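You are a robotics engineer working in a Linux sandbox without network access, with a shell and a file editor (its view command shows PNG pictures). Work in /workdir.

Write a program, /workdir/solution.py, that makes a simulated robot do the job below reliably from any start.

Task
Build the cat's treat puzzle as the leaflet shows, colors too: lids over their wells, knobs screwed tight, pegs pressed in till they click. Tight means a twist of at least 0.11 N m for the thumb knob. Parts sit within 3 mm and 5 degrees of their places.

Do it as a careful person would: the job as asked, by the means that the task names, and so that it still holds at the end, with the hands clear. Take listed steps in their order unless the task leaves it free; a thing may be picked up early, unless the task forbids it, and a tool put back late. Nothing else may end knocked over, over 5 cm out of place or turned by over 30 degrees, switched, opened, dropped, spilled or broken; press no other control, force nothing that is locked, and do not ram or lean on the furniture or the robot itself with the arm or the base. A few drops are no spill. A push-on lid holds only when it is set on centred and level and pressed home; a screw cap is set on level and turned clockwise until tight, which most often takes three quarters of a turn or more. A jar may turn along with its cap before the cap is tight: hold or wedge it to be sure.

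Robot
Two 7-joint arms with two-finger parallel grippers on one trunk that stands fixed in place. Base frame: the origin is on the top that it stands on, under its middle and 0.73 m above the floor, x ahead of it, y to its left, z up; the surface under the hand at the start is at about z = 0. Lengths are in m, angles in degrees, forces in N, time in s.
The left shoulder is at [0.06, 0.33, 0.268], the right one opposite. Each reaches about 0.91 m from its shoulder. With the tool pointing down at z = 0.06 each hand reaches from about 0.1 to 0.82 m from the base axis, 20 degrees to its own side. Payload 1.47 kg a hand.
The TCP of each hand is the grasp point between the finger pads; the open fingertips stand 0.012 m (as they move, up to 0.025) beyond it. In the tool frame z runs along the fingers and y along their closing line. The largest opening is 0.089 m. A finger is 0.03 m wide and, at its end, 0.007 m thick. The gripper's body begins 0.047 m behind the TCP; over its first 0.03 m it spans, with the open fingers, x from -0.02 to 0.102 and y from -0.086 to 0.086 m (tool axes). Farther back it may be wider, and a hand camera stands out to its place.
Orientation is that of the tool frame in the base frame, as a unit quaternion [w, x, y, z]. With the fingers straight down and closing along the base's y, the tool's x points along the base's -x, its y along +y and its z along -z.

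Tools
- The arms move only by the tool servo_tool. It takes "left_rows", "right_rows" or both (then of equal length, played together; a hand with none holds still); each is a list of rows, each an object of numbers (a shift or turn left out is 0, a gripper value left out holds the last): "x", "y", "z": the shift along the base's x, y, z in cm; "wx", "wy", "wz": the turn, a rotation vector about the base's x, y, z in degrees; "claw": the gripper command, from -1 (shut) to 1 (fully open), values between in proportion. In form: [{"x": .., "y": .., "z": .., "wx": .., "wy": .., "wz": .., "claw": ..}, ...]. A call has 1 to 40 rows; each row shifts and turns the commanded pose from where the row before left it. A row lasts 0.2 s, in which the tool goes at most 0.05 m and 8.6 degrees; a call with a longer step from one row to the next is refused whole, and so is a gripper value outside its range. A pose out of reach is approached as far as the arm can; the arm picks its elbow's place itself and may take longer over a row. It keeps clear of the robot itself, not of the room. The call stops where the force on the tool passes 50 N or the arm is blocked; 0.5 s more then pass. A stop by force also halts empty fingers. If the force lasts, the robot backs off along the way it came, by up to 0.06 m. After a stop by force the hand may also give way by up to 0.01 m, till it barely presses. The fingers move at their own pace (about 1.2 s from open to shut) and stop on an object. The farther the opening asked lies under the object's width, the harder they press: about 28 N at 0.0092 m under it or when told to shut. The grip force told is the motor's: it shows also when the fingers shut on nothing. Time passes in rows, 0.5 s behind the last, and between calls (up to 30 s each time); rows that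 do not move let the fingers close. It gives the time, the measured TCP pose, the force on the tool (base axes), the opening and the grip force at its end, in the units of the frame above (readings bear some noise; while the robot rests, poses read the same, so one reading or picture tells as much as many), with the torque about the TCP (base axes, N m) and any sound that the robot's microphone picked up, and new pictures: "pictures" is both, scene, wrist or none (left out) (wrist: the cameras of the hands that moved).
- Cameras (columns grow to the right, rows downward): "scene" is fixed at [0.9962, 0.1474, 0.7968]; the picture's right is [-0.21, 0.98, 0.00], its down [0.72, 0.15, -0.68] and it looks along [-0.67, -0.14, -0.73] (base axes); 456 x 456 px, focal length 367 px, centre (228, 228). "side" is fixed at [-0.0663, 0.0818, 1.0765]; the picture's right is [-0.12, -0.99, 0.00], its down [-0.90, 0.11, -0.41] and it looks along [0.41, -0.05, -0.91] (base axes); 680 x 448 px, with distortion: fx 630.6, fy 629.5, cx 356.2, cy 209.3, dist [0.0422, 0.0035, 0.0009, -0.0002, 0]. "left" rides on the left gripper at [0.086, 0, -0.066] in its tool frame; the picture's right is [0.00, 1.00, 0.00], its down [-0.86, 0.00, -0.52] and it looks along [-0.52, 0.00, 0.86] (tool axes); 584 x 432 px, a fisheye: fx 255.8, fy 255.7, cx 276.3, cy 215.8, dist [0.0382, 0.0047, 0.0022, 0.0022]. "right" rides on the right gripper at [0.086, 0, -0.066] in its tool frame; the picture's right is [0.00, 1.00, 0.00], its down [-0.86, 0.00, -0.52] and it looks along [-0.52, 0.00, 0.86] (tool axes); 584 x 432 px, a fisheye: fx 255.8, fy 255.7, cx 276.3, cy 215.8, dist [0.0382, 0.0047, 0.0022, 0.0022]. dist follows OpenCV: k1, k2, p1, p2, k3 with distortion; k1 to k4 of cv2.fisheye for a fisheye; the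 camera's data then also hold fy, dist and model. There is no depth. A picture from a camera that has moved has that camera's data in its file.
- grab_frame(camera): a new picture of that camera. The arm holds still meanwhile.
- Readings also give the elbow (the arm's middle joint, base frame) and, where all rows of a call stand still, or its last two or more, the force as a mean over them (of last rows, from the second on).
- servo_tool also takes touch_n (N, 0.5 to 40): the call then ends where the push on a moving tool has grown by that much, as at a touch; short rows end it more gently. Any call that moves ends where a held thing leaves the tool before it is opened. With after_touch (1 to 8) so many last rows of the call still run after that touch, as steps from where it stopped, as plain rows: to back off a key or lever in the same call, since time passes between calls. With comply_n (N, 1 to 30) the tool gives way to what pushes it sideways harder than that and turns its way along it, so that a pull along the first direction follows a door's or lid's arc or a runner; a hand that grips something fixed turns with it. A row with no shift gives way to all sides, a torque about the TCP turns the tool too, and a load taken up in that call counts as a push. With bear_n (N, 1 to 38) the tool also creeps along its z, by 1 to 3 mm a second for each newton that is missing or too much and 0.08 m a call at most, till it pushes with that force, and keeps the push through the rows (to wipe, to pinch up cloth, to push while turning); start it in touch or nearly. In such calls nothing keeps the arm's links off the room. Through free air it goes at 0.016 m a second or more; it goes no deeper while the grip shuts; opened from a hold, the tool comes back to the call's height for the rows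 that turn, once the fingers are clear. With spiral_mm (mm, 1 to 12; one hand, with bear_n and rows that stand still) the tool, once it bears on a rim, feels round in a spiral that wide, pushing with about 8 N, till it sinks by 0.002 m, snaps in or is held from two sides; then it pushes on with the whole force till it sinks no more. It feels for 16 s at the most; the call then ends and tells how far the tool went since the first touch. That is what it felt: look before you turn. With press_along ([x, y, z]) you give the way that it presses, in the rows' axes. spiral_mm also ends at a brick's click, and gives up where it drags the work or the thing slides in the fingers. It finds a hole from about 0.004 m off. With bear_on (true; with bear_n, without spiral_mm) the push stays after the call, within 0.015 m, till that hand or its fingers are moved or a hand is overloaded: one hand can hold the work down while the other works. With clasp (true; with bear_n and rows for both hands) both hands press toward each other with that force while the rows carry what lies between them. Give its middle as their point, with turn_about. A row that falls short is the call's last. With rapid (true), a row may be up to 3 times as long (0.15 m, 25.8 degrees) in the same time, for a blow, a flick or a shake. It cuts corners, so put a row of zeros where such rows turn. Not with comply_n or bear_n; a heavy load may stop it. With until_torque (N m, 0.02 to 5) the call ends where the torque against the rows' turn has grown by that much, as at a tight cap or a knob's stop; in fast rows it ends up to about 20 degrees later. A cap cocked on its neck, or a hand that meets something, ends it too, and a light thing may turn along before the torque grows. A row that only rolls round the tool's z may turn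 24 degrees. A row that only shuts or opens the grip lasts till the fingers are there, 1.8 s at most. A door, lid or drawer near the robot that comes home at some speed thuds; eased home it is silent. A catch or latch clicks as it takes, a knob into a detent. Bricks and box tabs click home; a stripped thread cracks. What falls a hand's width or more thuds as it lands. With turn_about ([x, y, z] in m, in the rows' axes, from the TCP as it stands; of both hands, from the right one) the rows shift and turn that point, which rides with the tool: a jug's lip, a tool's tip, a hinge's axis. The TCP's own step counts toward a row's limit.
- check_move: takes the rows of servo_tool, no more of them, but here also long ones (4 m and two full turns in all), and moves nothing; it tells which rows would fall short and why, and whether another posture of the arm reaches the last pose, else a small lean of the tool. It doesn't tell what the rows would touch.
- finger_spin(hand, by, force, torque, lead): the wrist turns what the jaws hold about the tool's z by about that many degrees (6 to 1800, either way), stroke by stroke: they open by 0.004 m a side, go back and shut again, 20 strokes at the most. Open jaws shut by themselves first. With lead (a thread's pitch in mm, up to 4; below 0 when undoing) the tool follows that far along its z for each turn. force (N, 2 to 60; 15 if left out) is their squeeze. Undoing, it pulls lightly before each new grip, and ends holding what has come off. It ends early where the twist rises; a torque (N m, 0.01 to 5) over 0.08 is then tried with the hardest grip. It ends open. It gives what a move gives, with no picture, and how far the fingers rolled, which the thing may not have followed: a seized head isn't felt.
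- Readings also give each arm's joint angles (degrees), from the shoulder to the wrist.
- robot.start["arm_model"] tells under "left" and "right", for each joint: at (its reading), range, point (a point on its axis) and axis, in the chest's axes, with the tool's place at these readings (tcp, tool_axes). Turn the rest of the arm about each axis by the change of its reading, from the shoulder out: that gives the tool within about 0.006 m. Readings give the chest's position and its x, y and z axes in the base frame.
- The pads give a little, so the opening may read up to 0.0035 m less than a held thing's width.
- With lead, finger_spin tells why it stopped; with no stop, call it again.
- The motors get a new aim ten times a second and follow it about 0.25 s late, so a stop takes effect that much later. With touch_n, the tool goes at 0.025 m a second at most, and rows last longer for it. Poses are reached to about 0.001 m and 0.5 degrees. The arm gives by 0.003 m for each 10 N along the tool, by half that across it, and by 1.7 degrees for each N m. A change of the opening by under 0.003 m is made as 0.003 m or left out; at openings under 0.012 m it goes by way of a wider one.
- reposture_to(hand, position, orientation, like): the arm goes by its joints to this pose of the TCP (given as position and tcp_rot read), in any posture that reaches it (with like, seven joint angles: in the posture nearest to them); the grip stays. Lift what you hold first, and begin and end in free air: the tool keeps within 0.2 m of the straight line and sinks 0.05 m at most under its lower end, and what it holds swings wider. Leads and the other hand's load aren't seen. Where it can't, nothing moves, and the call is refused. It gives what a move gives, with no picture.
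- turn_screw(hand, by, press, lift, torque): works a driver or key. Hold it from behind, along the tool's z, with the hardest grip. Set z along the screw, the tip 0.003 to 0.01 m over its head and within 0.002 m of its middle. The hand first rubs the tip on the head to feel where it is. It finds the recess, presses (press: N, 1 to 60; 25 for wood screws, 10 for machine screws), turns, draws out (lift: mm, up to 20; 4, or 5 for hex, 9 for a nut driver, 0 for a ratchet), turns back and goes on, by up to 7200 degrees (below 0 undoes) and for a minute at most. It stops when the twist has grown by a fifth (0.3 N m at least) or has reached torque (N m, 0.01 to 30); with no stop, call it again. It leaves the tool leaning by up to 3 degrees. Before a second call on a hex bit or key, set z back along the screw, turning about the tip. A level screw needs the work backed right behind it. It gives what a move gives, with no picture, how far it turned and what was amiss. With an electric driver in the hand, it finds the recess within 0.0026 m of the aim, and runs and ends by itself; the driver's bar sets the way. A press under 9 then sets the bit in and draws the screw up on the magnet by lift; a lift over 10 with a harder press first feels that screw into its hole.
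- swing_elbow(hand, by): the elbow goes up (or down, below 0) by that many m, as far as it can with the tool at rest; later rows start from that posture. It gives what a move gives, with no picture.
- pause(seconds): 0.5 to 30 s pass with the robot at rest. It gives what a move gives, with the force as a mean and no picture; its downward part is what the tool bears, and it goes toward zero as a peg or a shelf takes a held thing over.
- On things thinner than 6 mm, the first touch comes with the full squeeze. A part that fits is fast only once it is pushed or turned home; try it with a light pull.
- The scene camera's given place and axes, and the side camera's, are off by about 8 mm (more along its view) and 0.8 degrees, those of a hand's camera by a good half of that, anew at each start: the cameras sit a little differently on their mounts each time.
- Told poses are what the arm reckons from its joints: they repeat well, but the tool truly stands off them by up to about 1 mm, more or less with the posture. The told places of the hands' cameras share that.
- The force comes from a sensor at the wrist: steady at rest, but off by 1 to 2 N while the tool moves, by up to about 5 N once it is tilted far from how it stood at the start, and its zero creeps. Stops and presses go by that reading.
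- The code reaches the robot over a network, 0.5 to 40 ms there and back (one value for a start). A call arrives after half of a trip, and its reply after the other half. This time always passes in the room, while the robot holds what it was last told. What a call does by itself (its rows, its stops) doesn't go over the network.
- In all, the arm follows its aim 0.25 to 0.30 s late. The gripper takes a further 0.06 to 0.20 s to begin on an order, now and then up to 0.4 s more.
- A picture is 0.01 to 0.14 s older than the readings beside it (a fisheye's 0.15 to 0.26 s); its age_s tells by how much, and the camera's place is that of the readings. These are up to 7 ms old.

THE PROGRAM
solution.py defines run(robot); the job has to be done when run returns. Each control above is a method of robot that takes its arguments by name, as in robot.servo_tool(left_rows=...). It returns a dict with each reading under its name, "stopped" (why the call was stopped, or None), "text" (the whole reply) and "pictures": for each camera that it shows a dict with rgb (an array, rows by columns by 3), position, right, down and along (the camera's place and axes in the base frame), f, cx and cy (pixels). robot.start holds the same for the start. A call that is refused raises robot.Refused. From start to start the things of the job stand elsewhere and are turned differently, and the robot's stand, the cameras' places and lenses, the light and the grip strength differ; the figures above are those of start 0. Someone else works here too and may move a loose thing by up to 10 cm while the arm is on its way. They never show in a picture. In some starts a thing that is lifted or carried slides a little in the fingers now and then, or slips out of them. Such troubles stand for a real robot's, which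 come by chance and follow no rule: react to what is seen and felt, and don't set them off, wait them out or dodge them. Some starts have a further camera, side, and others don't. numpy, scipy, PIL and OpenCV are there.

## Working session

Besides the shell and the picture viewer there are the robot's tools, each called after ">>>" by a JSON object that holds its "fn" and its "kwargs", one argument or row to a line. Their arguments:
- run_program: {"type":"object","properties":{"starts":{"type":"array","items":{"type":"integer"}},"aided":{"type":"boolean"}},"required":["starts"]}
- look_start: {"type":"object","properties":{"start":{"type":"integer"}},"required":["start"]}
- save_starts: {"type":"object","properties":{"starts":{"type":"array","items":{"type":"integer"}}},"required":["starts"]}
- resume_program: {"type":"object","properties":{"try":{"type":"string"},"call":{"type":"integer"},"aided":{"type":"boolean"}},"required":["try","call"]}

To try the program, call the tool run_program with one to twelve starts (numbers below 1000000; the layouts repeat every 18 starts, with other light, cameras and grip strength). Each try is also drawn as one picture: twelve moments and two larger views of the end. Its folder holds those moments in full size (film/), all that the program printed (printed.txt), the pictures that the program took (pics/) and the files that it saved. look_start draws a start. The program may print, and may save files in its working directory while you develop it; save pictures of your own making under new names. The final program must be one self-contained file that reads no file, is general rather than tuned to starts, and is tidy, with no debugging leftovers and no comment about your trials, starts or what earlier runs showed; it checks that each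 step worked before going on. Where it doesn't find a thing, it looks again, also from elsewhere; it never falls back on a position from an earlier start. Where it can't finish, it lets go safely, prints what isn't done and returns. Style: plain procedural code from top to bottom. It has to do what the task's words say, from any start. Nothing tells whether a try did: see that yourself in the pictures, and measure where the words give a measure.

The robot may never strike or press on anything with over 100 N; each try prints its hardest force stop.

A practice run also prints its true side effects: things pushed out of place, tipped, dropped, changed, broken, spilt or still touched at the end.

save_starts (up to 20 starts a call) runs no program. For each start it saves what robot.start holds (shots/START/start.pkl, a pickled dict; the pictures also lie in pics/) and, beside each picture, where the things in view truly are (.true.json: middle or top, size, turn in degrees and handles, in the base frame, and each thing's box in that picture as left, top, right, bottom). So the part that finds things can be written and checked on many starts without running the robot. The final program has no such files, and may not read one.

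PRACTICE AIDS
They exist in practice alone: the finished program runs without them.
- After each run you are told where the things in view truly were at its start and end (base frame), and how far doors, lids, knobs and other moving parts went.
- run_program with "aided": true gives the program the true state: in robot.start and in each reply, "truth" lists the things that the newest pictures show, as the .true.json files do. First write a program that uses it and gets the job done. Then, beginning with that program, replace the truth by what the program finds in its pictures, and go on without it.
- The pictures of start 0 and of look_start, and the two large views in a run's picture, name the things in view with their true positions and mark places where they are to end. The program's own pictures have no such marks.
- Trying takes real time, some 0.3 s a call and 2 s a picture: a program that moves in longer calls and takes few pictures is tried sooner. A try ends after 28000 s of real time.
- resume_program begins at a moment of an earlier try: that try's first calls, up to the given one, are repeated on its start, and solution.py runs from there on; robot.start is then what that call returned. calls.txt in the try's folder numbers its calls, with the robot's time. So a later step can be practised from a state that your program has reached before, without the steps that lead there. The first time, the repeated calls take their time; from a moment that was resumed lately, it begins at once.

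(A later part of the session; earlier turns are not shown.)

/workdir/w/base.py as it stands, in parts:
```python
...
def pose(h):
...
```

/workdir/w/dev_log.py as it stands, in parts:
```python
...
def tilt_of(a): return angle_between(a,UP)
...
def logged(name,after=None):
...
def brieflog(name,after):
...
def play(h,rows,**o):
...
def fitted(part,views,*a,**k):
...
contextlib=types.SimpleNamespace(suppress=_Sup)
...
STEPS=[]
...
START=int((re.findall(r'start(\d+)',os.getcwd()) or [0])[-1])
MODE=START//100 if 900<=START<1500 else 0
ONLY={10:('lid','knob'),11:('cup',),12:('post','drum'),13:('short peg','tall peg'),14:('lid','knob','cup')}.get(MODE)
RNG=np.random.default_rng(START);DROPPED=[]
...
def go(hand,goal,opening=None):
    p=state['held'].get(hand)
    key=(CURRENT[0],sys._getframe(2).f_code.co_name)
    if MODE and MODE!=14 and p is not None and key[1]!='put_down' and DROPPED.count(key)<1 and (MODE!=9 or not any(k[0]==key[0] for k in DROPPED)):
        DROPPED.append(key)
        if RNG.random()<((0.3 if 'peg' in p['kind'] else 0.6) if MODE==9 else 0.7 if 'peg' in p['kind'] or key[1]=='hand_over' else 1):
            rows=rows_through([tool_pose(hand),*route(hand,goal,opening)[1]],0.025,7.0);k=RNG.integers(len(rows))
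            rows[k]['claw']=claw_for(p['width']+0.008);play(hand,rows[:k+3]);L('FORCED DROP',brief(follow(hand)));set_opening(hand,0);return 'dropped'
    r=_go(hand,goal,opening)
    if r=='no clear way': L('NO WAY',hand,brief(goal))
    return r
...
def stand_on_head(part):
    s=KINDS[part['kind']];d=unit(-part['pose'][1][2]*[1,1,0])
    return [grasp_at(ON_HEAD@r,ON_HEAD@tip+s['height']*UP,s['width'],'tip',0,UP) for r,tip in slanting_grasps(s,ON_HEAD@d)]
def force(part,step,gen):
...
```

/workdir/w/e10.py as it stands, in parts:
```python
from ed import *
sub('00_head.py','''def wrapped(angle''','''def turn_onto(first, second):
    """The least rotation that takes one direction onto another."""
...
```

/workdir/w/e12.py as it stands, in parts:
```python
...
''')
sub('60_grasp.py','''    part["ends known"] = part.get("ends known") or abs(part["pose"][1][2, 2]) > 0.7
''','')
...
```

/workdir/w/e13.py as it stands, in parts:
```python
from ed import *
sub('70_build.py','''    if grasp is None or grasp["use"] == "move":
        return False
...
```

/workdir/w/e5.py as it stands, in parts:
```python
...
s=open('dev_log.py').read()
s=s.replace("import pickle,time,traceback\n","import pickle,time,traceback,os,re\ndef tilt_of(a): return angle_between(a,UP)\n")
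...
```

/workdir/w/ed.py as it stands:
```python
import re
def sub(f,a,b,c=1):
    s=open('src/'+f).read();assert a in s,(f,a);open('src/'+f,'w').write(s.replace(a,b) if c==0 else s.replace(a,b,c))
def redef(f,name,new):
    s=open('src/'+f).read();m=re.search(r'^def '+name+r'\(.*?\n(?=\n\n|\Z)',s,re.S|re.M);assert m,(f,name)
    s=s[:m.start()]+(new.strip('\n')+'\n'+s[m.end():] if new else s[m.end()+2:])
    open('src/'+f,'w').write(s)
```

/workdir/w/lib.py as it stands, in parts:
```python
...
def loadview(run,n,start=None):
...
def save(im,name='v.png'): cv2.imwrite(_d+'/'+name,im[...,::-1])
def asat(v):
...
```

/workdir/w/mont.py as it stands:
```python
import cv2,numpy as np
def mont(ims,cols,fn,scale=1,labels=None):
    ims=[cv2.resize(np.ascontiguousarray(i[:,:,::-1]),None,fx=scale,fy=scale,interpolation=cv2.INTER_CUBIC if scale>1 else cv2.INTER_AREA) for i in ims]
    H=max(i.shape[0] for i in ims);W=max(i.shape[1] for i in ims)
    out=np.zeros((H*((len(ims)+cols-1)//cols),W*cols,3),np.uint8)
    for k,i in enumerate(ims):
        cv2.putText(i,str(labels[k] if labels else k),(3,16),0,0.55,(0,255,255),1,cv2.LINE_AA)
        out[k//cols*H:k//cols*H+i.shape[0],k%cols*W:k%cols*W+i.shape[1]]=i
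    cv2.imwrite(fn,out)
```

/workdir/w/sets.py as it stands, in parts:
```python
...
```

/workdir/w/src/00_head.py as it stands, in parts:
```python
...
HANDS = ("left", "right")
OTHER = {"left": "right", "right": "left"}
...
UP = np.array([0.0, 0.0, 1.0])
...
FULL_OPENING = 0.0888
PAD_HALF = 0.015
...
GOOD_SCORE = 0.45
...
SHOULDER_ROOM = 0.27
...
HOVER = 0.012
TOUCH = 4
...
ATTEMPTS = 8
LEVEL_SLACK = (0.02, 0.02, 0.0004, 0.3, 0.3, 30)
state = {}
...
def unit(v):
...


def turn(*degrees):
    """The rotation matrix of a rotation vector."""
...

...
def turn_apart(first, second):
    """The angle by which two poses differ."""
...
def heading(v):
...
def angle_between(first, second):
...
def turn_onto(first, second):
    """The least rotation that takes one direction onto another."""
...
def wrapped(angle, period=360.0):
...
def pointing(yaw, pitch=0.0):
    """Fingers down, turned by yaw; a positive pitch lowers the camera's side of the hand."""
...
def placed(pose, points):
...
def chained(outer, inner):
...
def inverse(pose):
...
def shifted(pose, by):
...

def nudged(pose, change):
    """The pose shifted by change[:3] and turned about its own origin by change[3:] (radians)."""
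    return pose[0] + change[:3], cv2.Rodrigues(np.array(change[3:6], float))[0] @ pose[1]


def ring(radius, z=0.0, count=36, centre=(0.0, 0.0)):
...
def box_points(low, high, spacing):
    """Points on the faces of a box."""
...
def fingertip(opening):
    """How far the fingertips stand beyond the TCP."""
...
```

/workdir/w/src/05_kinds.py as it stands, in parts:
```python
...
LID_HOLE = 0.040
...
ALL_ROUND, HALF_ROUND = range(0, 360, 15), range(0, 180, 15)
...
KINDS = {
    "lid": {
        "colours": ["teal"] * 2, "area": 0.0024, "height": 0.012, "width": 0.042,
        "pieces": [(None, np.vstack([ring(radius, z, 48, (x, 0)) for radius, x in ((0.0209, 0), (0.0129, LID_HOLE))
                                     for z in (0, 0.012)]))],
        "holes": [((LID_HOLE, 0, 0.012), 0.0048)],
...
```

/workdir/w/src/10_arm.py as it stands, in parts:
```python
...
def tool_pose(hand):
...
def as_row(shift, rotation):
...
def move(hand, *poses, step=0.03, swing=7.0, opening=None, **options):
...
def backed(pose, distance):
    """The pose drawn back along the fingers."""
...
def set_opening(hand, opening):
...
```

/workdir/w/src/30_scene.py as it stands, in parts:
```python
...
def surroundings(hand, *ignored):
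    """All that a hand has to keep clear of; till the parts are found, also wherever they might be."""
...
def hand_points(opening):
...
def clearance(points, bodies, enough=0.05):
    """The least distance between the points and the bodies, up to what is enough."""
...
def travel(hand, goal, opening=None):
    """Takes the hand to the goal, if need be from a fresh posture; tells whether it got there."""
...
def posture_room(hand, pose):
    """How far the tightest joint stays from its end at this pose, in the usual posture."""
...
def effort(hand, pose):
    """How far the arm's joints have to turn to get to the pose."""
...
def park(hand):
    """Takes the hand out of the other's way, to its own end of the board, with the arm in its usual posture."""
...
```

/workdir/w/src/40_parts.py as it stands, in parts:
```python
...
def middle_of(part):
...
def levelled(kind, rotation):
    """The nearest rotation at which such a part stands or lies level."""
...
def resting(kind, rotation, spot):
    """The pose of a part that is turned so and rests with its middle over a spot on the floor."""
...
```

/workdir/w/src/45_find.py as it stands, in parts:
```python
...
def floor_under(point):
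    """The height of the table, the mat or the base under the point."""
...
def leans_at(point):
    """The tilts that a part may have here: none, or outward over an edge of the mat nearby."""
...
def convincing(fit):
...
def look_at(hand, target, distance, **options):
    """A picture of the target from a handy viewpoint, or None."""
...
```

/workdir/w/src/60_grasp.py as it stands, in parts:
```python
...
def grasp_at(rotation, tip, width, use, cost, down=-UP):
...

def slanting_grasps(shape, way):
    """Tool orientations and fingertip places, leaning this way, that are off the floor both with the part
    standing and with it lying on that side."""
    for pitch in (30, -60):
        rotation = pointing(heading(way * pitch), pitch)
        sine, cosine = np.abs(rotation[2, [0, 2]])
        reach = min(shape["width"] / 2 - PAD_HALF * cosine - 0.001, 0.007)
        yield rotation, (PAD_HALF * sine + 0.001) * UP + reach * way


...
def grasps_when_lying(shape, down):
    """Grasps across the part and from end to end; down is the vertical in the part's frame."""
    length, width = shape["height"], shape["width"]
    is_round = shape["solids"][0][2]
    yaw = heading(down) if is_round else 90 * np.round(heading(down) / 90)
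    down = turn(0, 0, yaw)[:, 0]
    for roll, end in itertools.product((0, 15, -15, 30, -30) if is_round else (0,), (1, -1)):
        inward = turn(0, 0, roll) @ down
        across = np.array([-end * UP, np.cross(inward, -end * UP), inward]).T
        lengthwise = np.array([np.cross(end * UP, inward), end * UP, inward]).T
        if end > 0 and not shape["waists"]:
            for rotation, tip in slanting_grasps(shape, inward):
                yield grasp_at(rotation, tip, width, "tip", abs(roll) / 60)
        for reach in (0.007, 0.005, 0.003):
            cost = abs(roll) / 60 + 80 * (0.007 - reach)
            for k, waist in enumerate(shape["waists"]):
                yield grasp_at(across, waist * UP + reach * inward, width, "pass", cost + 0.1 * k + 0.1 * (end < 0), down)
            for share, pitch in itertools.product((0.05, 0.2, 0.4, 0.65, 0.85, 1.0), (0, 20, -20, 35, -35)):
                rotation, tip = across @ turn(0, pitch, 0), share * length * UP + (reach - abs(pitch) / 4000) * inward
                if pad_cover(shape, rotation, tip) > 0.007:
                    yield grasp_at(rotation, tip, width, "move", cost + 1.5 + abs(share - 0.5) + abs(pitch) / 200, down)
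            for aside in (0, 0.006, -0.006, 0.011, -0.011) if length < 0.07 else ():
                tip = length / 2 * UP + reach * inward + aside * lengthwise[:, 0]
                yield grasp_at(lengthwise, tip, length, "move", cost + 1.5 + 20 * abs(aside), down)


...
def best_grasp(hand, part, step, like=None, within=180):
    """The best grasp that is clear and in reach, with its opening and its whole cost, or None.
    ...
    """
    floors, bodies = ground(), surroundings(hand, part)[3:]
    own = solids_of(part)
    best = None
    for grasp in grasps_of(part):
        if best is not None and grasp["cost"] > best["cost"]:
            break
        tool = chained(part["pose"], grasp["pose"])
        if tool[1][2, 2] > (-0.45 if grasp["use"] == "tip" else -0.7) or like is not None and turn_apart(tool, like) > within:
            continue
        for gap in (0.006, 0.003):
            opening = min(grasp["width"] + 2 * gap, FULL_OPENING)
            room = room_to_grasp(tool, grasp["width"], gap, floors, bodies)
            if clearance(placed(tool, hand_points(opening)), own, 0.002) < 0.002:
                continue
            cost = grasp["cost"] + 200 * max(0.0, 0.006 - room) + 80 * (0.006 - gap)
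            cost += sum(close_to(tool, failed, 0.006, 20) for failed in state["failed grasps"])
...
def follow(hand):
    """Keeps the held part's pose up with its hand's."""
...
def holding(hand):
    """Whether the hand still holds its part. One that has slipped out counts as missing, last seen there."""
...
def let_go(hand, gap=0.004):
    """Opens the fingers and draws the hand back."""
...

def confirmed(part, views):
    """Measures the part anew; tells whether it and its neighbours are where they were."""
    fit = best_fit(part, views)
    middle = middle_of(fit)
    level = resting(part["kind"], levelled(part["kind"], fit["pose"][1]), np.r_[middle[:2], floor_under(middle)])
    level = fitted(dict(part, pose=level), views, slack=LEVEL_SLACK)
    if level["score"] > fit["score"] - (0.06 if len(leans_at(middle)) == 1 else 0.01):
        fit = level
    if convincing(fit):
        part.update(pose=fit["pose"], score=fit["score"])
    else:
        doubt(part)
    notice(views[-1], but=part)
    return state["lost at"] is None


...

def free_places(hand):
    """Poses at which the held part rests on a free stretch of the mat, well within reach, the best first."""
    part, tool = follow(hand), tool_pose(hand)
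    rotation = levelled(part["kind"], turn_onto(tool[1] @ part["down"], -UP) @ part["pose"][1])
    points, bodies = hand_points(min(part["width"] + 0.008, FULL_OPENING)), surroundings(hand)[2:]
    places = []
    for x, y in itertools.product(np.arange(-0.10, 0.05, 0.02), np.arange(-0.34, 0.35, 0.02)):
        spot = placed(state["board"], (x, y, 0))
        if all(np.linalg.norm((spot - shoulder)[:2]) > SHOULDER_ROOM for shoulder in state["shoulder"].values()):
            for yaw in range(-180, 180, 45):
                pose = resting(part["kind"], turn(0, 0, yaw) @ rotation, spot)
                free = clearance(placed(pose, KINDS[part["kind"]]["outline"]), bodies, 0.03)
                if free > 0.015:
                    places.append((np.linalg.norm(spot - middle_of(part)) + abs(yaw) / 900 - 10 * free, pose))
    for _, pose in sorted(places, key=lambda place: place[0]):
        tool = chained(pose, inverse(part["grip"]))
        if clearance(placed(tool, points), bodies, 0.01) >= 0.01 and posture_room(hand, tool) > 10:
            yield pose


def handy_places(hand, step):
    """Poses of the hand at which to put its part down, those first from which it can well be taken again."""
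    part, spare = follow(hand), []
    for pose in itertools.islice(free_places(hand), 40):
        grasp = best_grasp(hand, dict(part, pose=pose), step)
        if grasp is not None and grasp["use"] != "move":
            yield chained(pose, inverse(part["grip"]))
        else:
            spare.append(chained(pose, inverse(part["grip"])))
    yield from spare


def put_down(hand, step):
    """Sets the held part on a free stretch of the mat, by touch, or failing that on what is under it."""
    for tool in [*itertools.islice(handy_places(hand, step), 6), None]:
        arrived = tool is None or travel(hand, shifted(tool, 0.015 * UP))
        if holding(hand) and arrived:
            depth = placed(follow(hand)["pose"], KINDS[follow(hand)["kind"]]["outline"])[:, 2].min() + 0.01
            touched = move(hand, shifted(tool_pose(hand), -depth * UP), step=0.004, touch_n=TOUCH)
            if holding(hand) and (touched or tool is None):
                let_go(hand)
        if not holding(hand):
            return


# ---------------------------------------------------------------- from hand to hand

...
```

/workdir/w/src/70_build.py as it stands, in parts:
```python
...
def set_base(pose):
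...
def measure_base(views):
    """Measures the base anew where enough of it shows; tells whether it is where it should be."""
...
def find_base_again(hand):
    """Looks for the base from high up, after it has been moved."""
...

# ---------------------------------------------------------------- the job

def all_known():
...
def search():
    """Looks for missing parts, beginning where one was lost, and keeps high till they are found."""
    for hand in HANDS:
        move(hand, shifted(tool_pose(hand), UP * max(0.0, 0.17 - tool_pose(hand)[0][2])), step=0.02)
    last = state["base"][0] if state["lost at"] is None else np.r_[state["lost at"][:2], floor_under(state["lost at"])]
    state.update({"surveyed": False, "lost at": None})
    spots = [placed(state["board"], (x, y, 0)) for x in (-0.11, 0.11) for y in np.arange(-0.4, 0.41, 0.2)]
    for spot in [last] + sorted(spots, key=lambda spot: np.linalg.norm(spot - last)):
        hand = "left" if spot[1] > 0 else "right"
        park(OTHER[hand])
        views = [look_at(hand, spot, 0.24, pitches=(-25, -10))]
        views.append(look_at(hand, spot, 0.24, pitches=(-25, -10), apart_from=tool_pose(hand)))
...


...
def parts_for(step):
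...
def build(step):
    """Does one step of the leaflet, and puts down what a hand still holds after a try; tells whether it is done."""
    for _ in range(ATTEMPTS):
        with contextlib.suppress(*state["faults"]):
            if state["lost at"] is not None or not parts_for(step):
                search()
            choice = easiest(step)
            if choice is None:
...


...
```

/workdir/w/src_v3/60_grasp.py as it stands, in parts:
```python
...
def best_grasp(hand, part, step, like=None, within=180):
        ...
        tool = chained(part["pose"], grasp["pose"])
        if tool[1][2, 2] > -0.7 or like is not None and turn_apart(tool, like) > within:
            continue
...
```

```bash
cd /workdir/w; cat ev.sh dr.sh lg.sh mk.sh; cat ev.py 2>/dev/null | head -80; ls /workdir/runs | tail -12; ls /workdir/runs/017_*1204* | head -30; nproc; free -g | head -2; df -h /workdir | tail -1
```

```text
#!/bin/bash
# notable events
for r in "$@"; do echo "== $r"; grep -n -E "VERDICT|SUPPRESSED|TIGHT|NO WAY|LAID|FORCED|DOUBT |> build|> put_down|> search|FORGET|DOUBTED|SHORT|False|< pick None|< line_up None|find_base_again|spiral|heard: [^s]|left the tool|passed its limit|blocked|Traceback|Error" ../runs/$r/log.txt | sed -E "s/stops so far: [0-9]+, the hardest at [0-9]+ N( \/ )?//; s/ +/ /g; s/, 'press_along': \[0, 0, -1\]//; s/\* servo_tool//; s/cpu[0-9.]+//" | awk '/> build/{b=$0;next}{if(b)print substr(b,1,60);b="";print "   " substr($0,1,150)}'; done
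#!/bin/bash
# drops and what was found after
for r in "$@"; do echo "== $r"; grep -n -E "> build|< build False|FORCED|FOUND|DOUBT <|SUPPRESSED|TIGHT|NO WAY|LAID|< close_on False|< lift False|sits_right False|press_home False|screw_tight False|VERDICT|blocked|passed its" ../runs/$r/log.txt | awk -F: '$1>60' | sed -E "s/ +/ /g; s/: [0-9]+ [0-9.]+ /: /; s/cpu[0-9.]+//; s/([0-9]\.[0-9]{3})[0-9]/\1/g; s/doubt //" | awk '/> build/{b=$0;next}{if(b)print substr(b,1,40);b="";print "   " substr($0,1,110)}'; done
#!/bin/bash
# lg.sh run from to
sed -n "$2,$3p" ../runs/$1/log.txt | grep -v -E '\{\} .*w [0-9.]+ stops so far: [0-9]+, the hardest at [0-9]+ N$' | sed -E 's/stops so far: [0-9]+, the hardest at [0-9]+ N( \/ )?//; s/ +/ /g' | cut -c1-${4:-230}
#!/bin/bash
cd /workdir/w; cat src/*.py $@ > ../solution.py; python3 -m py_compile ../solution.py; rm -rf ../__pycache__
015_start3
015_start7
015_start9
015_start900
015_start902
016_start15
017_start1006
017_start1107
017_start1204
017_start1205
017_start1405
017_start1410
calls.txt
film
film.png
log.txt
pics
printed.txt
solution.py
view0.pkl
view1.pkl
view10.pkl
view11.pkl
view12.pkl
view13.pkl
view14.pkl
view15.pkl
view16.pkl
view17.pkl
view18.pkl
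view19.pkl
view2.pkl
view20.pkl
view21.pkl
view22.pkl
view23.pkl
view24.pkl
view25.pkl
view26.pkl
view27.pkl
view28.pkl
view29.pkl
2
               total        used        free      shared  buff/cache   available
Mem:               3           0           3           0           0           3
/dev/vda        252G  4.5G   77G   6% /
```

```bash
cd /workdir/w; cp -r src src_v4; cat > e14.py <<'EOF'
from ed import *
sub('00_head.py','''def nudged(pose, change):''','''def swivelled(pose, pivot, yaw):
    """The pose turned about a plumb line through the pivot."""
    return pivot + turn(0, 0, yaw) @ (pose[0] - pivot), turn(0, 0, yaw) @ pose[1]


def nudged(pose, change):''')
sub('70_build.py','''# ---------------------------------------------------------------- the job
''','''# ---------------------------------------------------------------- keeping the lids over their wells

def stud_under(lid):
    return placed(chained(state["base"], lid["seat"]), (LID_HOLE, 0, 0))


def swing_of(lid, view):
    """How far the lid has swung out of its seat about its stud, or None if the picture does not show it."""
    home, stud, fits = chained(state["base"], lid["seat"]), stud_under(lid), []
    for yaw in sorted(range(-180, 180, 10), key=abs):
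        lid["pose"] = swivelled(home, stud, yaw)
        fits.append(fitted(lid, [view], slack=(0.004, 0.004, 0.0001, 0.3, 0.3, 6)))
        if fits[0]["score"] > GOOD_SCORE:
            break
    best = max(fits, key=lambda fit: fit["evidence"])
    swing = wrapped(heading(best["pose"][0] - stud) - heading(home[0] - stud))
    lid["pose"] = swivelled(home, stud, swing if convincing(best) else 0)
    return swing if convincing(best) else None


def drag_lid(hand, lid, by):
    """Swings the lid about its stud with the shut fingertips on its top."""
    top = shifted(lid["pose"], (KINDS["lid"]["height"] + fingertip(0)) * UP)
    arc = [swivelled(top, stud_under(lid), yaw)[0] for yaw in np.linspace(0, by, 3 + int(abs(by) / 4))]
    bodies, options = surroundings(hand, lid)[3:], []
    for rotation in map(pointing, ALL_ROUND):
        room = min(clearance(placed((point, rotation), hand_points(0)), bodies, 0.01) for point in arc)
        if room > 0.003 and posture_room(hand, (arc[0], rotation)) > 10:
            options.append((effort(hand, (arc[0], rotation)) / 300 - 100 * room, rotation))
    for _, rotation in sorted(options, key=lambda option: option[0])[:1]:
        set_opening(hand, 0)
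        if travel(hand, (arc[0] + HOVER * UP, rotation)):
            if move(hand, (arc[0] - 0.003 * UP, rotation), step=0.003, touch_n=2):
                play(hand, [{}] * 3 + [as_row(step, np.zeros(3)) for step in np.diff(arc, axis=0)] + [{}] * 2,
                     bear_n=TOUCH)
            move(hand, backed(tool_pose(hand), 0.03), step=0.01)
        set_opening(hand, FULL_OPENING / 2)


def close_lid(lid):
    """Looks at a lid on its stud, and swings it back if it has left its well; tells whether it is over it."""
    hand = "left" if middle_of(lid)[1] > 0 else "right"
    park(OTHER[hand])
    for _ in range(6):
        view = look_at(hand, middle_of(lid), 0.18, ignored=[lid], apart_from=tool_pose(hand))
        if view is None or not measure_base([view]):
            find_base_again(hand)
        elif (swing := swing_of(lid, view)) is not None:
            if abs(swing) < 2.5:
                return True
            drag_lid(hand, lid, -swing)
    return False


def close_lids():
    """Tells whether all lids that are built in are over their wells."""
    with contextlib.suppress(*state["faults"]):
        return all([close_lid(part) for part in state["parts"] if part["kind"] == "lid" and "seat" in part])
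    return False


# ---------------------------------------------------------------- the job
''')
sub('70_build.py','''    for _ in range(ATTEMPTS):
        with contextlib.suppress(*state["faults"]):
            if state["lost at"] is not None or not parts_for(step):
                search()
''','''    for attempt in range(ATTEMPTS):
        with contextlib.suppress(*state["faults"]):
            if state["lost at"] is not None or not parts_for(step):
                search()
            if attempt == 2:
                close_lids()
''')
sub('70_build.py','''    for hand in HANDS:
        park(hand)
    for step in steps:
''','''    if not close_lids():
        print("Not done: a lid was not seen to be over its well.")
    for hand in HANDS:
        park(hand)
    for step in steps:
''')
EOF
python3 e14.py; python3 --version
cat >> dev_log.py <<'EOF'
for n in('close_lid','drag_lid'): logged(n)
brieflog('swing_of',lambda r,l,v:f"{r}")
_close_lids=close_lids
def close_lids():
    if MODE==15 and all(s['done'] for s in STEPS):
        for p in [p for p in state['parts'] if p['kind']=='lid']:
            h='left' if middle_of(p)[1]>0 else 'right';park(OTHER[h]);drag_lid(h,p,RNG.choice([-1,1])*RNG.uniform(5,25 if START%2 else 100));set_base(state['base'])
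    return _close_lids()
EOF
sed -i "s/900<=START<1500/900<=START<1600/; s/14:('lid','knob','cup')}/14:('lid','knob','cup'),15:None if START%2 else ('lid','knob')}/; s/if MODE and MODE!=14 and/if MODE and MODE<14 and/" dev_log.py; ./mk.sh dev_log.py; cat lib.py | head -50; grep -n -E "put_down|LAID|out of reach" ../runs/017_start1410/log.txt | cut -c1-150 | head -30
```

```text
Python 3.13.15
import glob,os,pickle,json,time,types
_d=os.path.dirname(os.path.abspath(__file__))
exec(''.join(open(f).read() for f in sorted(glob.glob(_d+'/src/*.py'))))
from mont import mont
np.set_printoptions(precision=4,suppress=True,linewidth=200)
def fake(s):
    st=pickle.load(open(f'{_d}/../shots/{s}/start.pkl','rb'))
    state.update(robot=types.SimpleNamespace(start=st,Refused=KeyError),reading=st,mount={h:np.zeros(6) for h in HANDS},chest=(np.array(st['chest position']),np.array(st['chest axes']).T))
    begin(state['robot'])
    return st
def truth(s):
    T={}
    for f in sorted(glob.glob(f'{_d}/../shots/{s}/pics/*.true.json')):
        for t in json.load(open(f))['things']: T[(t['name'],tuple(t['centre']))]=t
    return list(T.values())
def ortho(v,x0,x1,y0,y1,z,res,grid=None):
    X,Y=np.meshgrid(np.arange(x1,x0,-res),np.arange(y1,y0,-res),indexing='ij')
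    uv=pixels_of(v,np.stack([X,Y,X*0+z],-1)).astype(np.float32)
    im=cv2.remap(v['rgb'],uv[...,0],uv[...,1],cv2.INTER_CUBIC)
    if grid:
        n=int(round(grid/res));im[::n,::4]=(255,0,0);im[::4,::n]=(255,0,0)
    return im
def old(d):
    h=d[1];q=Rotation.from_matrix(d[3][1]).as_quat()
    state['reading']={h+'_position':d[3][0],h+'_tcp_rot':[q[3],*q[:3]],h+'_width':d[4]}
    return as_view(h,d[2])
def draw(im,v,P,col=(0,255,0),sc=1,off=(0,0),line=False):
    uv=(pixels_of(v,P)-off+0.5)*sc-0.5
    if line: cv2.polylines(im,[np.round(uv*16).astype(np.int32)],True,col,1,cv2.LINE_AA,4)
    else:
        for u in uv: cv2.circle(im,tuple(int(a) for a in np.round(u*16)),12,col,-1,cv2.LINE_AA,4)
def tri(obs):
    A=np.zeros((3,3));b=np.zeros(3)
    for v,uv in obs:
        d=rays_of(v,np.array(uv,float));M=np.eye(3)-np.outer(d,d);A+=M;b+=M@v['pose'][0]
    return np.linalg.solve(A,b)
def crop(v,P,half=55,sc=3):
    u=np.round(pixels_of(v,np.array(P))).astype(int);im=cv2.copyMakeBorder(v['rgb'],200,200,200,200,0)[u[1]+200-half:u[1]+200+half,u[0]+200-half:u[0]+200+half]
    return cv2.resize(im,None,fx=sc,fy=sc,interpolation=cv2.INTER_CUBIC),u-half
NAMES={'treat cup':'cup','swivel lid':'lid','forked post':'post','tipping drum':'drum','tall peg':'tall peg','short peg':'short peg','thumb knob':'knob'}
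def true_pose(t):
    k=NAMES[t['name']];c=np.array(t['centre'])
    if 'peg' in k: R=turn(0,0,t['yaw'])@turn(t['tilt'],0,0)
    else: R=turn(0,0,t['yaw']+180*(k=='lid'))
    off=np.array([0.0165 if k=='lid' else 0,0,KINDS[k]['height']/2])
    return c-R@off,R

def outline(im,v,part,sc=1,off=(0,0),col=(0,255,0)):
    K=KINDS[part['kind']];p=part['pose']
    for c,P in K['pieces']:
71:  74  136.7 > put_down (right,<step knob white [0.002 0.025 0.013]>)
75:  78  148.7 < put_down None cpu1.3 
76:  78  148.7 LAID <white knob [ 0.3404 -0.2704  0.0234] tilt90.0 yaw-160.0>
101:  90  164.7 > put_down (right,<step knob white [0.002 0.025 0.013]>)
105:  94  176.4 < put_down None cpu2.5 
106:  94  176.4 LAID <white knob [ 0.339  -0.2694  0.0189] tilt179.9 yaw170.8>
133: 114  204.6 > put_down (right,<step knob white [0.002 0.025 0.013]>)
135: 117  211.0 < put_down None cpu1.0 
136: 117  211.0 LAID <white knob [ 0.2314 -0.1945  0.0186] tilt0.0 yaw21.8>
291: 205  345.4   > put_down (right,<step knob white [0.002 0.122 0.013]>)
302: 209  360.4   < put_down None cpu2.0 
354: 233  426.4       * servo_tool right {} [0.3628 0.143  0.1125] F [ 0.9 -0.3  0.1] w 0.0314 right hand out of reach, approached as far as the arm c
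467: 302  726.8   > put_down (right,<step knob white [0.002 0.025 0.013]>)
475: 306  734.9   < put_down None cpu2.2 
618: 385  998.5   > put_down (left,<step cup yellow [-0.062  0.02  -0.014]>)
626: 389 1009.9   < put_down None cpu2.6 
```

```bash
cd /workdir/w; ./lg.sh 017_start1410 107 136 170; sed -n 50,90p lib.py; cat t67.py
```

```text
 94 176.4 FORGET <white knob [ 0.339 -0.2694 0.0189] tilt179.9 yaw170.8>
 94 176.4 > search ()
 99 182.5 shoot right 24
 102 185.8 shoot right 25
 102 185.8 FOUND <white knob [ 0.3392 -0.2696 0.0193] tilt179.3 yaw7.2> 0.77
 102 185.8 < search None cpu0.6 
 102 185.8 best_grasp right <white knob [ 0.2322 -0.1941 0.0199] tilt2.0 yaw2.5> <tip w0.028 c0.17 room6.3 op0.040> [[ 0.2437 -0.1964 0.0402] tilt28.1 yaw167.1]
 102 185.8 > pick (right,<white knob [ 0.2322 -0.1941 0.0199] tilt2.0 yaw2.5>,<step knob white [0.002 0.025 0.013]>,<tip w0.028 c0.17 room6.3 op0.040>)
 105 190.3 shoot right 26
 105 190.3 fit best_fit [0.72] 27 moved [-0.3 0.3 -0. ] [-0. 2.1 -0.3]
 105 190.3 fit best_fit [0.61] 26 moved [-0.3 0.2 -1.6] [0.1 2.1 3. ]
 105 190.3 fit confirmed [0.7] 26 moved [-0.1 0.1 0. ] [-0. 0. 9.2]
 105 190.3 confirmed True <white knob [ 0.2318 -0.1937 0.0187] tilt0.0 yaw11.5>
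 105 190.3 best_grasp right <white knob [ 0.2318 -0.1937 0.0187] tilt0.0 yaw11.5> <tip w0.028 c0.22 room5.0 op0.040> [[ 0.2435 -0.1976 0.0387] tilt30.0 yaw161.5]
 108 195.6 shoot right 27
 108 195.6 fit best_fit [0.71 0.55] 44 moved [-0.1 0. -0.1] [-2.2 -1. 10.5]
 108 195.6 fit best_fit [0.63 0.48] 42 moved [ 0.1 -0.2 -0.6] [-1.7 -0.1 14. ]
 108 195.6 fit confirmed [0.69 0.53] 42 moved [ 0.1 -0.1 -0. ] [-0. -0. -0.3]
 108 195.6 confirmed True <white knob [ 0.2318 -0.1937 0.0187] tilt0.0 yaw21.8>
 108 195.6 best_grasp right <white knob [ 0.2318 -0.1937 0.0187] tilt0.0 yaw21.8> <tip w0.028 c0.24 room5.0 op0.040> [[ 0.244 -0.1955 0.0386] tilt30.0 yaw171.8]
 108 195.6 > close_on (right,<white knob [ 0.2318 -0.1937 0.0187] tilt0.0 yaw21.8>,<tip w0.028 c0.24 room5.0 op0.040>)
 112 201.7 * servo_tool right {'touch_n': 4} [ 0.2437 -0.1958 0.0387] F [ 0.5 0.1 -0.1] w 0.0396 
 113 203.1 < close_on True cpu0.0 grip [ 4.6657 -0. 32.0137] axis [-0.5034 0.0008 -0.864 ] x [ 0.7483 -0.4996 -0.4364]
 113 203.1 > lift (right,0.025)
 114 204.6 < lift True cpu0.0 
 114 204.6 < pick <tip w0.028 c0.24 room5.0 op0.040> cpu0.9 
 114 204.6 > put_down (right,<step knob white [0.002 0.025 0.013]>)
 115 207.8 * servo_tool right {'touch_n': 4} [ 0.2434 -0.1962 0.0386] F [ 0.6 -0.6 0.5] w 0.0277 stopped in row 8 (right hand): TOUCH
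 117 211.0 < put_down None cpu1.0 
 117 211.0 LAID <white knob [ 0.2314 -0.1945 0.0186] tilt0.0 yaw21.8>
    for c,P in K['pieces']:
        W=placed(p,P);h=cv2.convexHull(pixels_of(v,W).astype(np.float32),returnPoints=False)[:,0];W=W[h]
        W=np.vstack([np.linspace(a,b,5,endpoint=False) for a,b in zip(W,np.roll(W,-1,0))]);draw(im,v,W,col,sc,off,True)
    for c,r in K['holes']: draw(im,v,placed(p,ring(r)+c),(255,0,255),sc,off,True)
def shown(v,part,half=65,sc=2):
    im,off=crop(v,middle_of(part),half,sc);outline(im,v,part,sc,off);return im
def versus(part,T):
    c=middle_of(part);t=min([t for t in T if NAMES.get(t['name'])==part['kind']],key=lambda t:np.linalg.norm(c-t['centre']))
    R=part['pose'][1]
    if 'peg' in part['kind']: dy=wrapped(heading(R[:,2])-t['yaw']-90,180);dt=abs(tilt_of(R[:,2])-90)-abs(t['tilt']-90)
    else: dy=0 if part['kind'] in('cup','knob') else wrapped(heading(R[:,0])-t['yaw']-180*(part['kind']=='lid'),360 if part['kind']=='lid' else 180);dt=tilt_of(R[:,2])-t['tilt']
    return f"{part['kind']:9s} {part['colour']:6s} at {np.array(t['centre'])} err {((c-t['centre'])*1000).round(1)} yaw {dy:.1f} tilt {dt:.1f} score {part.get('score',0):.2f} cover {part.get('cover',0):.2f}"
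def load_survey(s):
    fake(s);V,st=pickle.load(open(f'{_d}/../runs/008_start{s}/survey.pkl','rb'));state.update(st);return V

def loadview(run,n,start=None):
    import re
    d,st=pickle.load(open(f'{_d}/../runs/{run}/view{n}.pkl','rb'))
    if 'robot' not in state: fake(int(re.search(r'start(\d+)',run).group(1))%18 if start is None else start)
    state.update(st);d['rgb']=cv2.imdecode(d['rgb'],1);return d
def tilt_of(a): return angle_between(a,UP)
def save(im,name='v.png'): cv2.imwrite(_d+'/'+name,im[...,::-1])
def asat(v):
    state['reading']=dict(state['reading'])
    for h in HANDS:
        q=Rotation.from_matrix(v['hands'][h][0][1]).as_quat()
        state['reading'].update({h+'_position':v['hands'][h][0][0],h+'_tcp_rot':[q[3],*q[:3]],h+'_width':v['hands'][h][1]})
import __main__
class Refused(Exception): pass
__main__.Refused=Refused
# replay a search: t67.py run n1,n2 [n1,n2...]
from sets import *
import sys
ims=[];lab=[]
for ns in sys.argv[2:]:
    ns=list(map(int,ns.split(',')));V=[loadview(sys.argv[1],n) for n in ns];asat(V[-1]);before=list(state['parts'])
    t=time.process_time();take_stock(V,True);print(ns,'cpu',round(time.process_time()-t,1))
    for p in state['parts']:
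        if not any(p is q for q in before):
            t=true_part(V[-1],p['kind'],middle_of(p))[1]
            print(' ',p['kind'],middle_of(p).round(3),round(tilt_of(p['pose'][1][:,2])),round(heading(p['pose'][1][:,0])),round(p['score'],2),t and(t['centre'],t['tilt'],t['yaw']))
            ims+=[shown(v,p,100,1.4) for v in V];lab+=ns
if ims: mont(ims,4,'v.png',1,lab)
```

```bash
cd /workdir/w; cat > t70.py <<'EOF'
from sets import *
v=loadview('017_start1410',27);asat(v)
part=min([p for p in state['parts'] if p['kind']=='knob'],key=lambda p:np.linalg.norm(middle_of(p)-[0.2318,-0.1937,0.0187]))
s=KINDS['knob']
G=[grasp_at(r,tip,s['width'],'tip',0,way) for way in ring(1.0,count=24) for r,tip in slanting_grasps(s,way)]
g=min(G,key=lambda g:turn_apart(chained(part['pose'],g['pose']),v['hands']['right'][0]))
tool=chained(part['pose'],g['pose']);v['hands']['right']=(shifted(tool,0.025*UP),0.028);asat(v)
part.update(grip=inverse(g['pose']),width=0.028,down=g['down']);state['held']['right']=part
print(g['down'])
rotation = levelled(part["kind"], turn_onto(tool[1] @ part["down"], -UP) @ part["pose"][1])
pose=resting('knob',rotation,placed(state['board'],(0,-0.2,0)));t=chained(pose,inverse(part['grip']));print(t,tilt_of(t[1][:,2]))
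pts=placed(t,hand_points(0.036));print(pts[:,2].min(),state['board'][0])
print(len(list(free_places('right'))))
im=np.full((500,900,3),255,np.uint8)
def px(p): l=placed(inverse(state['board']),p);return (int(450-l[1]*1000),int(250-l[0]*1000))
for b in surroundings('right')[1:]:
    P=placed(b[0],box_points(-b[1],b[1],1));cv2.polylines(im,[cv2.convexHull(np.array([px(p) for p in P]))],True,(0,0,0))
for p in free_places('right'): cv2.circle(im,px(p[0]),2,(255,0,0),-1)
save(im)
EOF
python3 t70.py
```

```text
[-0.866 -0.     0.5  ]
(array([ 0.3413, -0.1437,  0.0351]), array([[ 0.4742, -0.3173,  0.8213],
       [-0.1587, -0.9483, -0.2748],
       [ 0.866 ,  0.    , -0.5   ]])) 119.99992998901247
0.00995339531500665 [0.3604 0.05   0.0087]
0
```

```bash
cd /workdir/w; cat >> t70.py <<'EOF'
hand='right';points, bodies = hand_points(0.036), surroundings(hand)[2:]
n=[0,0,0,0]
for x, y in itertools.product(np.arange(-0.16, 0.1, 0.02), np.arange(-0.38, 0.39, 0.02)):
    spot = placed(state["board"], (x, y, 0))
    for yaw in range(-180, 180, 30):
        pose = resting(part["kind"], turn(0, 0, yaw) @ rotation, spot)
        if clearance(placed(pose, KINDS[part["kind"]]["outline"]), bodies, 0.03)>0.015:
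            t=chained(pose,inverse(part['grip']));n[0]+=1
            a=clearance(placed(t, points), bodies, 0.01) >= 0.01;b=posture_room(hand,t)>10;n[1]+=a;n[2]+=b;n[3]+=a and b
            if a: cv2.line(im,px(spot),px(spot-0.012*t[1][:,2]),(0,160,0) if b else (255,0,0),2 if b else 1)
print(n);save(im)
EOF
python3 t70.py
```

```text
[-0.866 -0.     0.5  ]
(array([ 0.3413, -0.1437,  0.0351]), array([[ 0.4742, -0.3173,  0.8213],
       [-0.1587, -0.9483, -0.2748],
       [ 0.866 ,  0.    , -0.5   ]])) 119.99992998901247
0.00995339531500665 [0.3604 0.05   0.0087]
0
[2082, np.int64(192), 519, np.int64(11)]
```

View /workdir/w/v.png

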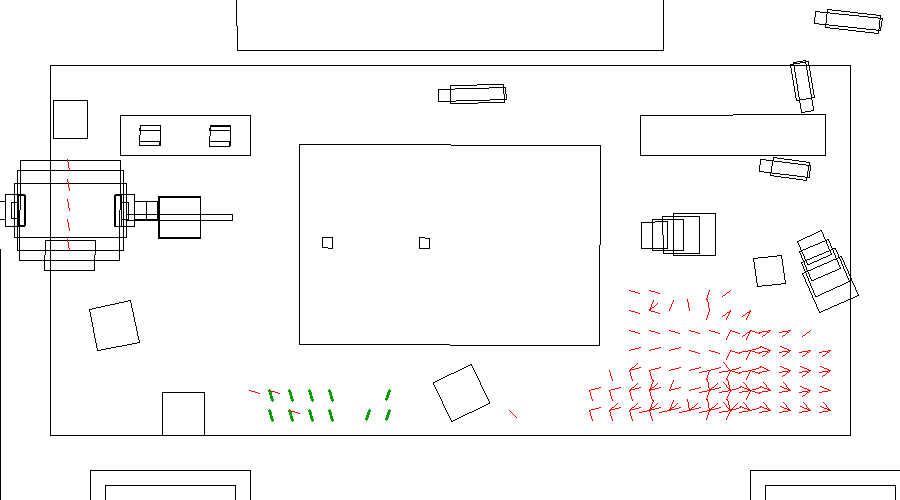

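```bash
cd /workdir/w; cat > e15.py <<'EOF'
from ed import *
redef('60_grasp.py','slanting_grasps','''def slanting_grasps(shape, way, slant):
    """Tool orientations and fingertip places, slanting this way, that are off the floor both with the part
    standing and with it lying on that side."""
    for pitch in (slant, -slant):
        rotation = pointing(heading(way * pitch), pitch)
        sine, cosine = np.abs(rotation[2, [0, 2]])
        reach = min(shape["width"] / 2 - PAD_HALF * cosine - 0.001, 0.007)
        yield rotation, (PAD_HALF * sine + 0.001) * UP + reach * way
''')
sub('60_grasp.py','slanting_grasps(shape, way):\n            yield grasp_at(ON','slanting_grasps(shape, way, 30):\n            yield grasp_at(ON')
sub('60_grasp.py','slanting_grasps(shape, inward):','slanting_grasps(shape, inward, 60):')
sub('60_grasp.py','''tool[1][2, 2] > (-0.45 if grasp["use"] == "tip" else -0.7) or like''','''tool[1][2, 2] > -0.7 or like''')
sub('60_grasp.py','''    middle = middle_of(fit)
    level = resting(part["kind"], levelled(part["kind"], fit["pose"][1]), np.r_[middle[:2], floor_under(middle)])
    level = fitted(dict(part, pose=level), views, slack=LEVEL_SLACK)
    if level["score"] > fit["score"] - (0.06 if len(leans_at(middle)) == 1 else 0.01):''','''    level = fitted(dict(part, pose=at_rest(fit)), views, slack=LEVEL_SLACK)
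    if level["score"] > fit["score"] - (0.06 if len(leans_at(middle_of(fit))) == 1 else 0.01):''')
sub('60_grasp.py','''def confirmed(part, views):''','''def at_rest(part):
    """The nearest pose in which the part rests level on what is under it."""
    middle = middle_of(part)
    return resting(part["kind"], levelled(part["kind"], part["pose"][1]), np.r_[middle[:2], floor_under(middle)])


def confirmed(part, views):''')
redef('60_grasp.py','free_places','''def free_places(hand):
    """Poses of the held part on a free stretch of the mat, well within reach, the best first.

    A part that is being tipped is turned only so far that it topples the rest of the way by itself.
    """
    part, tool = follow(hand), tool_pose(hand)
    rotation = levelled(part["kind"], turn_onto(tool[1] @ part["down"], -UP) @ part["pose"][1])
    fingers = rotation @ part["grip"][1][2]
    if angle_between(fingers, -UP) > 50:
        rotation = turn(22 * unit(np.cross(fingers, -UP))) @ rotation
    points, bodies = hand_points(min(part["width"] + 0.008, FULL_OPENING)), surroundings(hand)[2:]
    places = []
    for x, y in itertools.product(np.arange(-0.14, 0.07, 0.02), np.arange(-0.34, 0.35, 0.02)):
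        spot = placed(state["board"], (x, y, 0))
        cramped = any(np.linalg.norm((spot - shoulder)[:2]) < SHOULDER_ROOM for shoulder in state["shoulder"].values())
        for yaw in range(-180, 180, 45):
            pose = resting(part["kind"], turn(0, 0, yaw) @ rotation, spot)
            free = clearance(placed(pose, KINDS[part["kind"]]["outline"]), bodies, 0.03)
            if free > 0.015:
                places.append((np.linalg.norm(spot - middle_of(part)) + abs(yaw) / 900 - 10 * free + cramped, pose))
    for _, pose in sorted(places, key=lambda place: place[0]):
        tool = chained(pose, inverse(part["grip"]))
        if clearance(placed(tool, points), bodies, 0.01) >= 0.01 and posture_room(hand, tool) > 10:
            yield pose
''')
sub('60_grasp.py','''best_grasp(hand, dict(part, pose=pose), step)''','''best_grasp(hand, dict(part, pose=at_rest(dict(part, pose=pose))), step)''')
redef('60_grasp.py','put_down','''def put_down(hand, step):
    """Sets the held part on a free stretch of the mat, by touch, or failing that on what is under it."""
    part = state["held"][hand]
    for tool in [*itertools.islice(handy_places(hand, step), 6), None]:
        arrived = tool is None or travel(hand, shifted(tool, 0.015 * UP))
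        if holding(hand) and arrived:
            depth = placed(part["pose"], KINDS[part["kind"]]["outline"])[:, 2].min() + 0.01
            touched = move(hand, shifted(tool_pose(hand), -depth * UP), step=0.004, touch_n=TOUCH)
            if holding(hand) and (touched or tool is None):
                let_go(hand)
                part["pose"] = at_rest(part)
        if not holding(hand):
            return
''')
EOF
python3 e15.py; sed -i 's/slanting_grasps(s,way)/slanting_grasps(s,way,30)/; s/slanting_grasps(s,ON_HEAD@d)/slanting_grasps(s,ON_HEAD@d,60)/' dev_log.py; sed -i 's/slanting_grasps(s,way)/slanting_grasps(s,way,30)/' t70.py; head -14 t70.py > t71.py; echo "t=time.process_time();P=list(free_places('right'));print(len(P),time.process_time()-t,[tilt_of(p[1][:,2]) for p in P[:3]])" >> t71.py; python3 t71.py | tail -2; ./mk.sh dev_log.py
```

```text
176
176 2.7549440499999998 [np.float64(68.00007001146798), np.float64(68.00007001146798), np.float64(68.00007001146798)]
```

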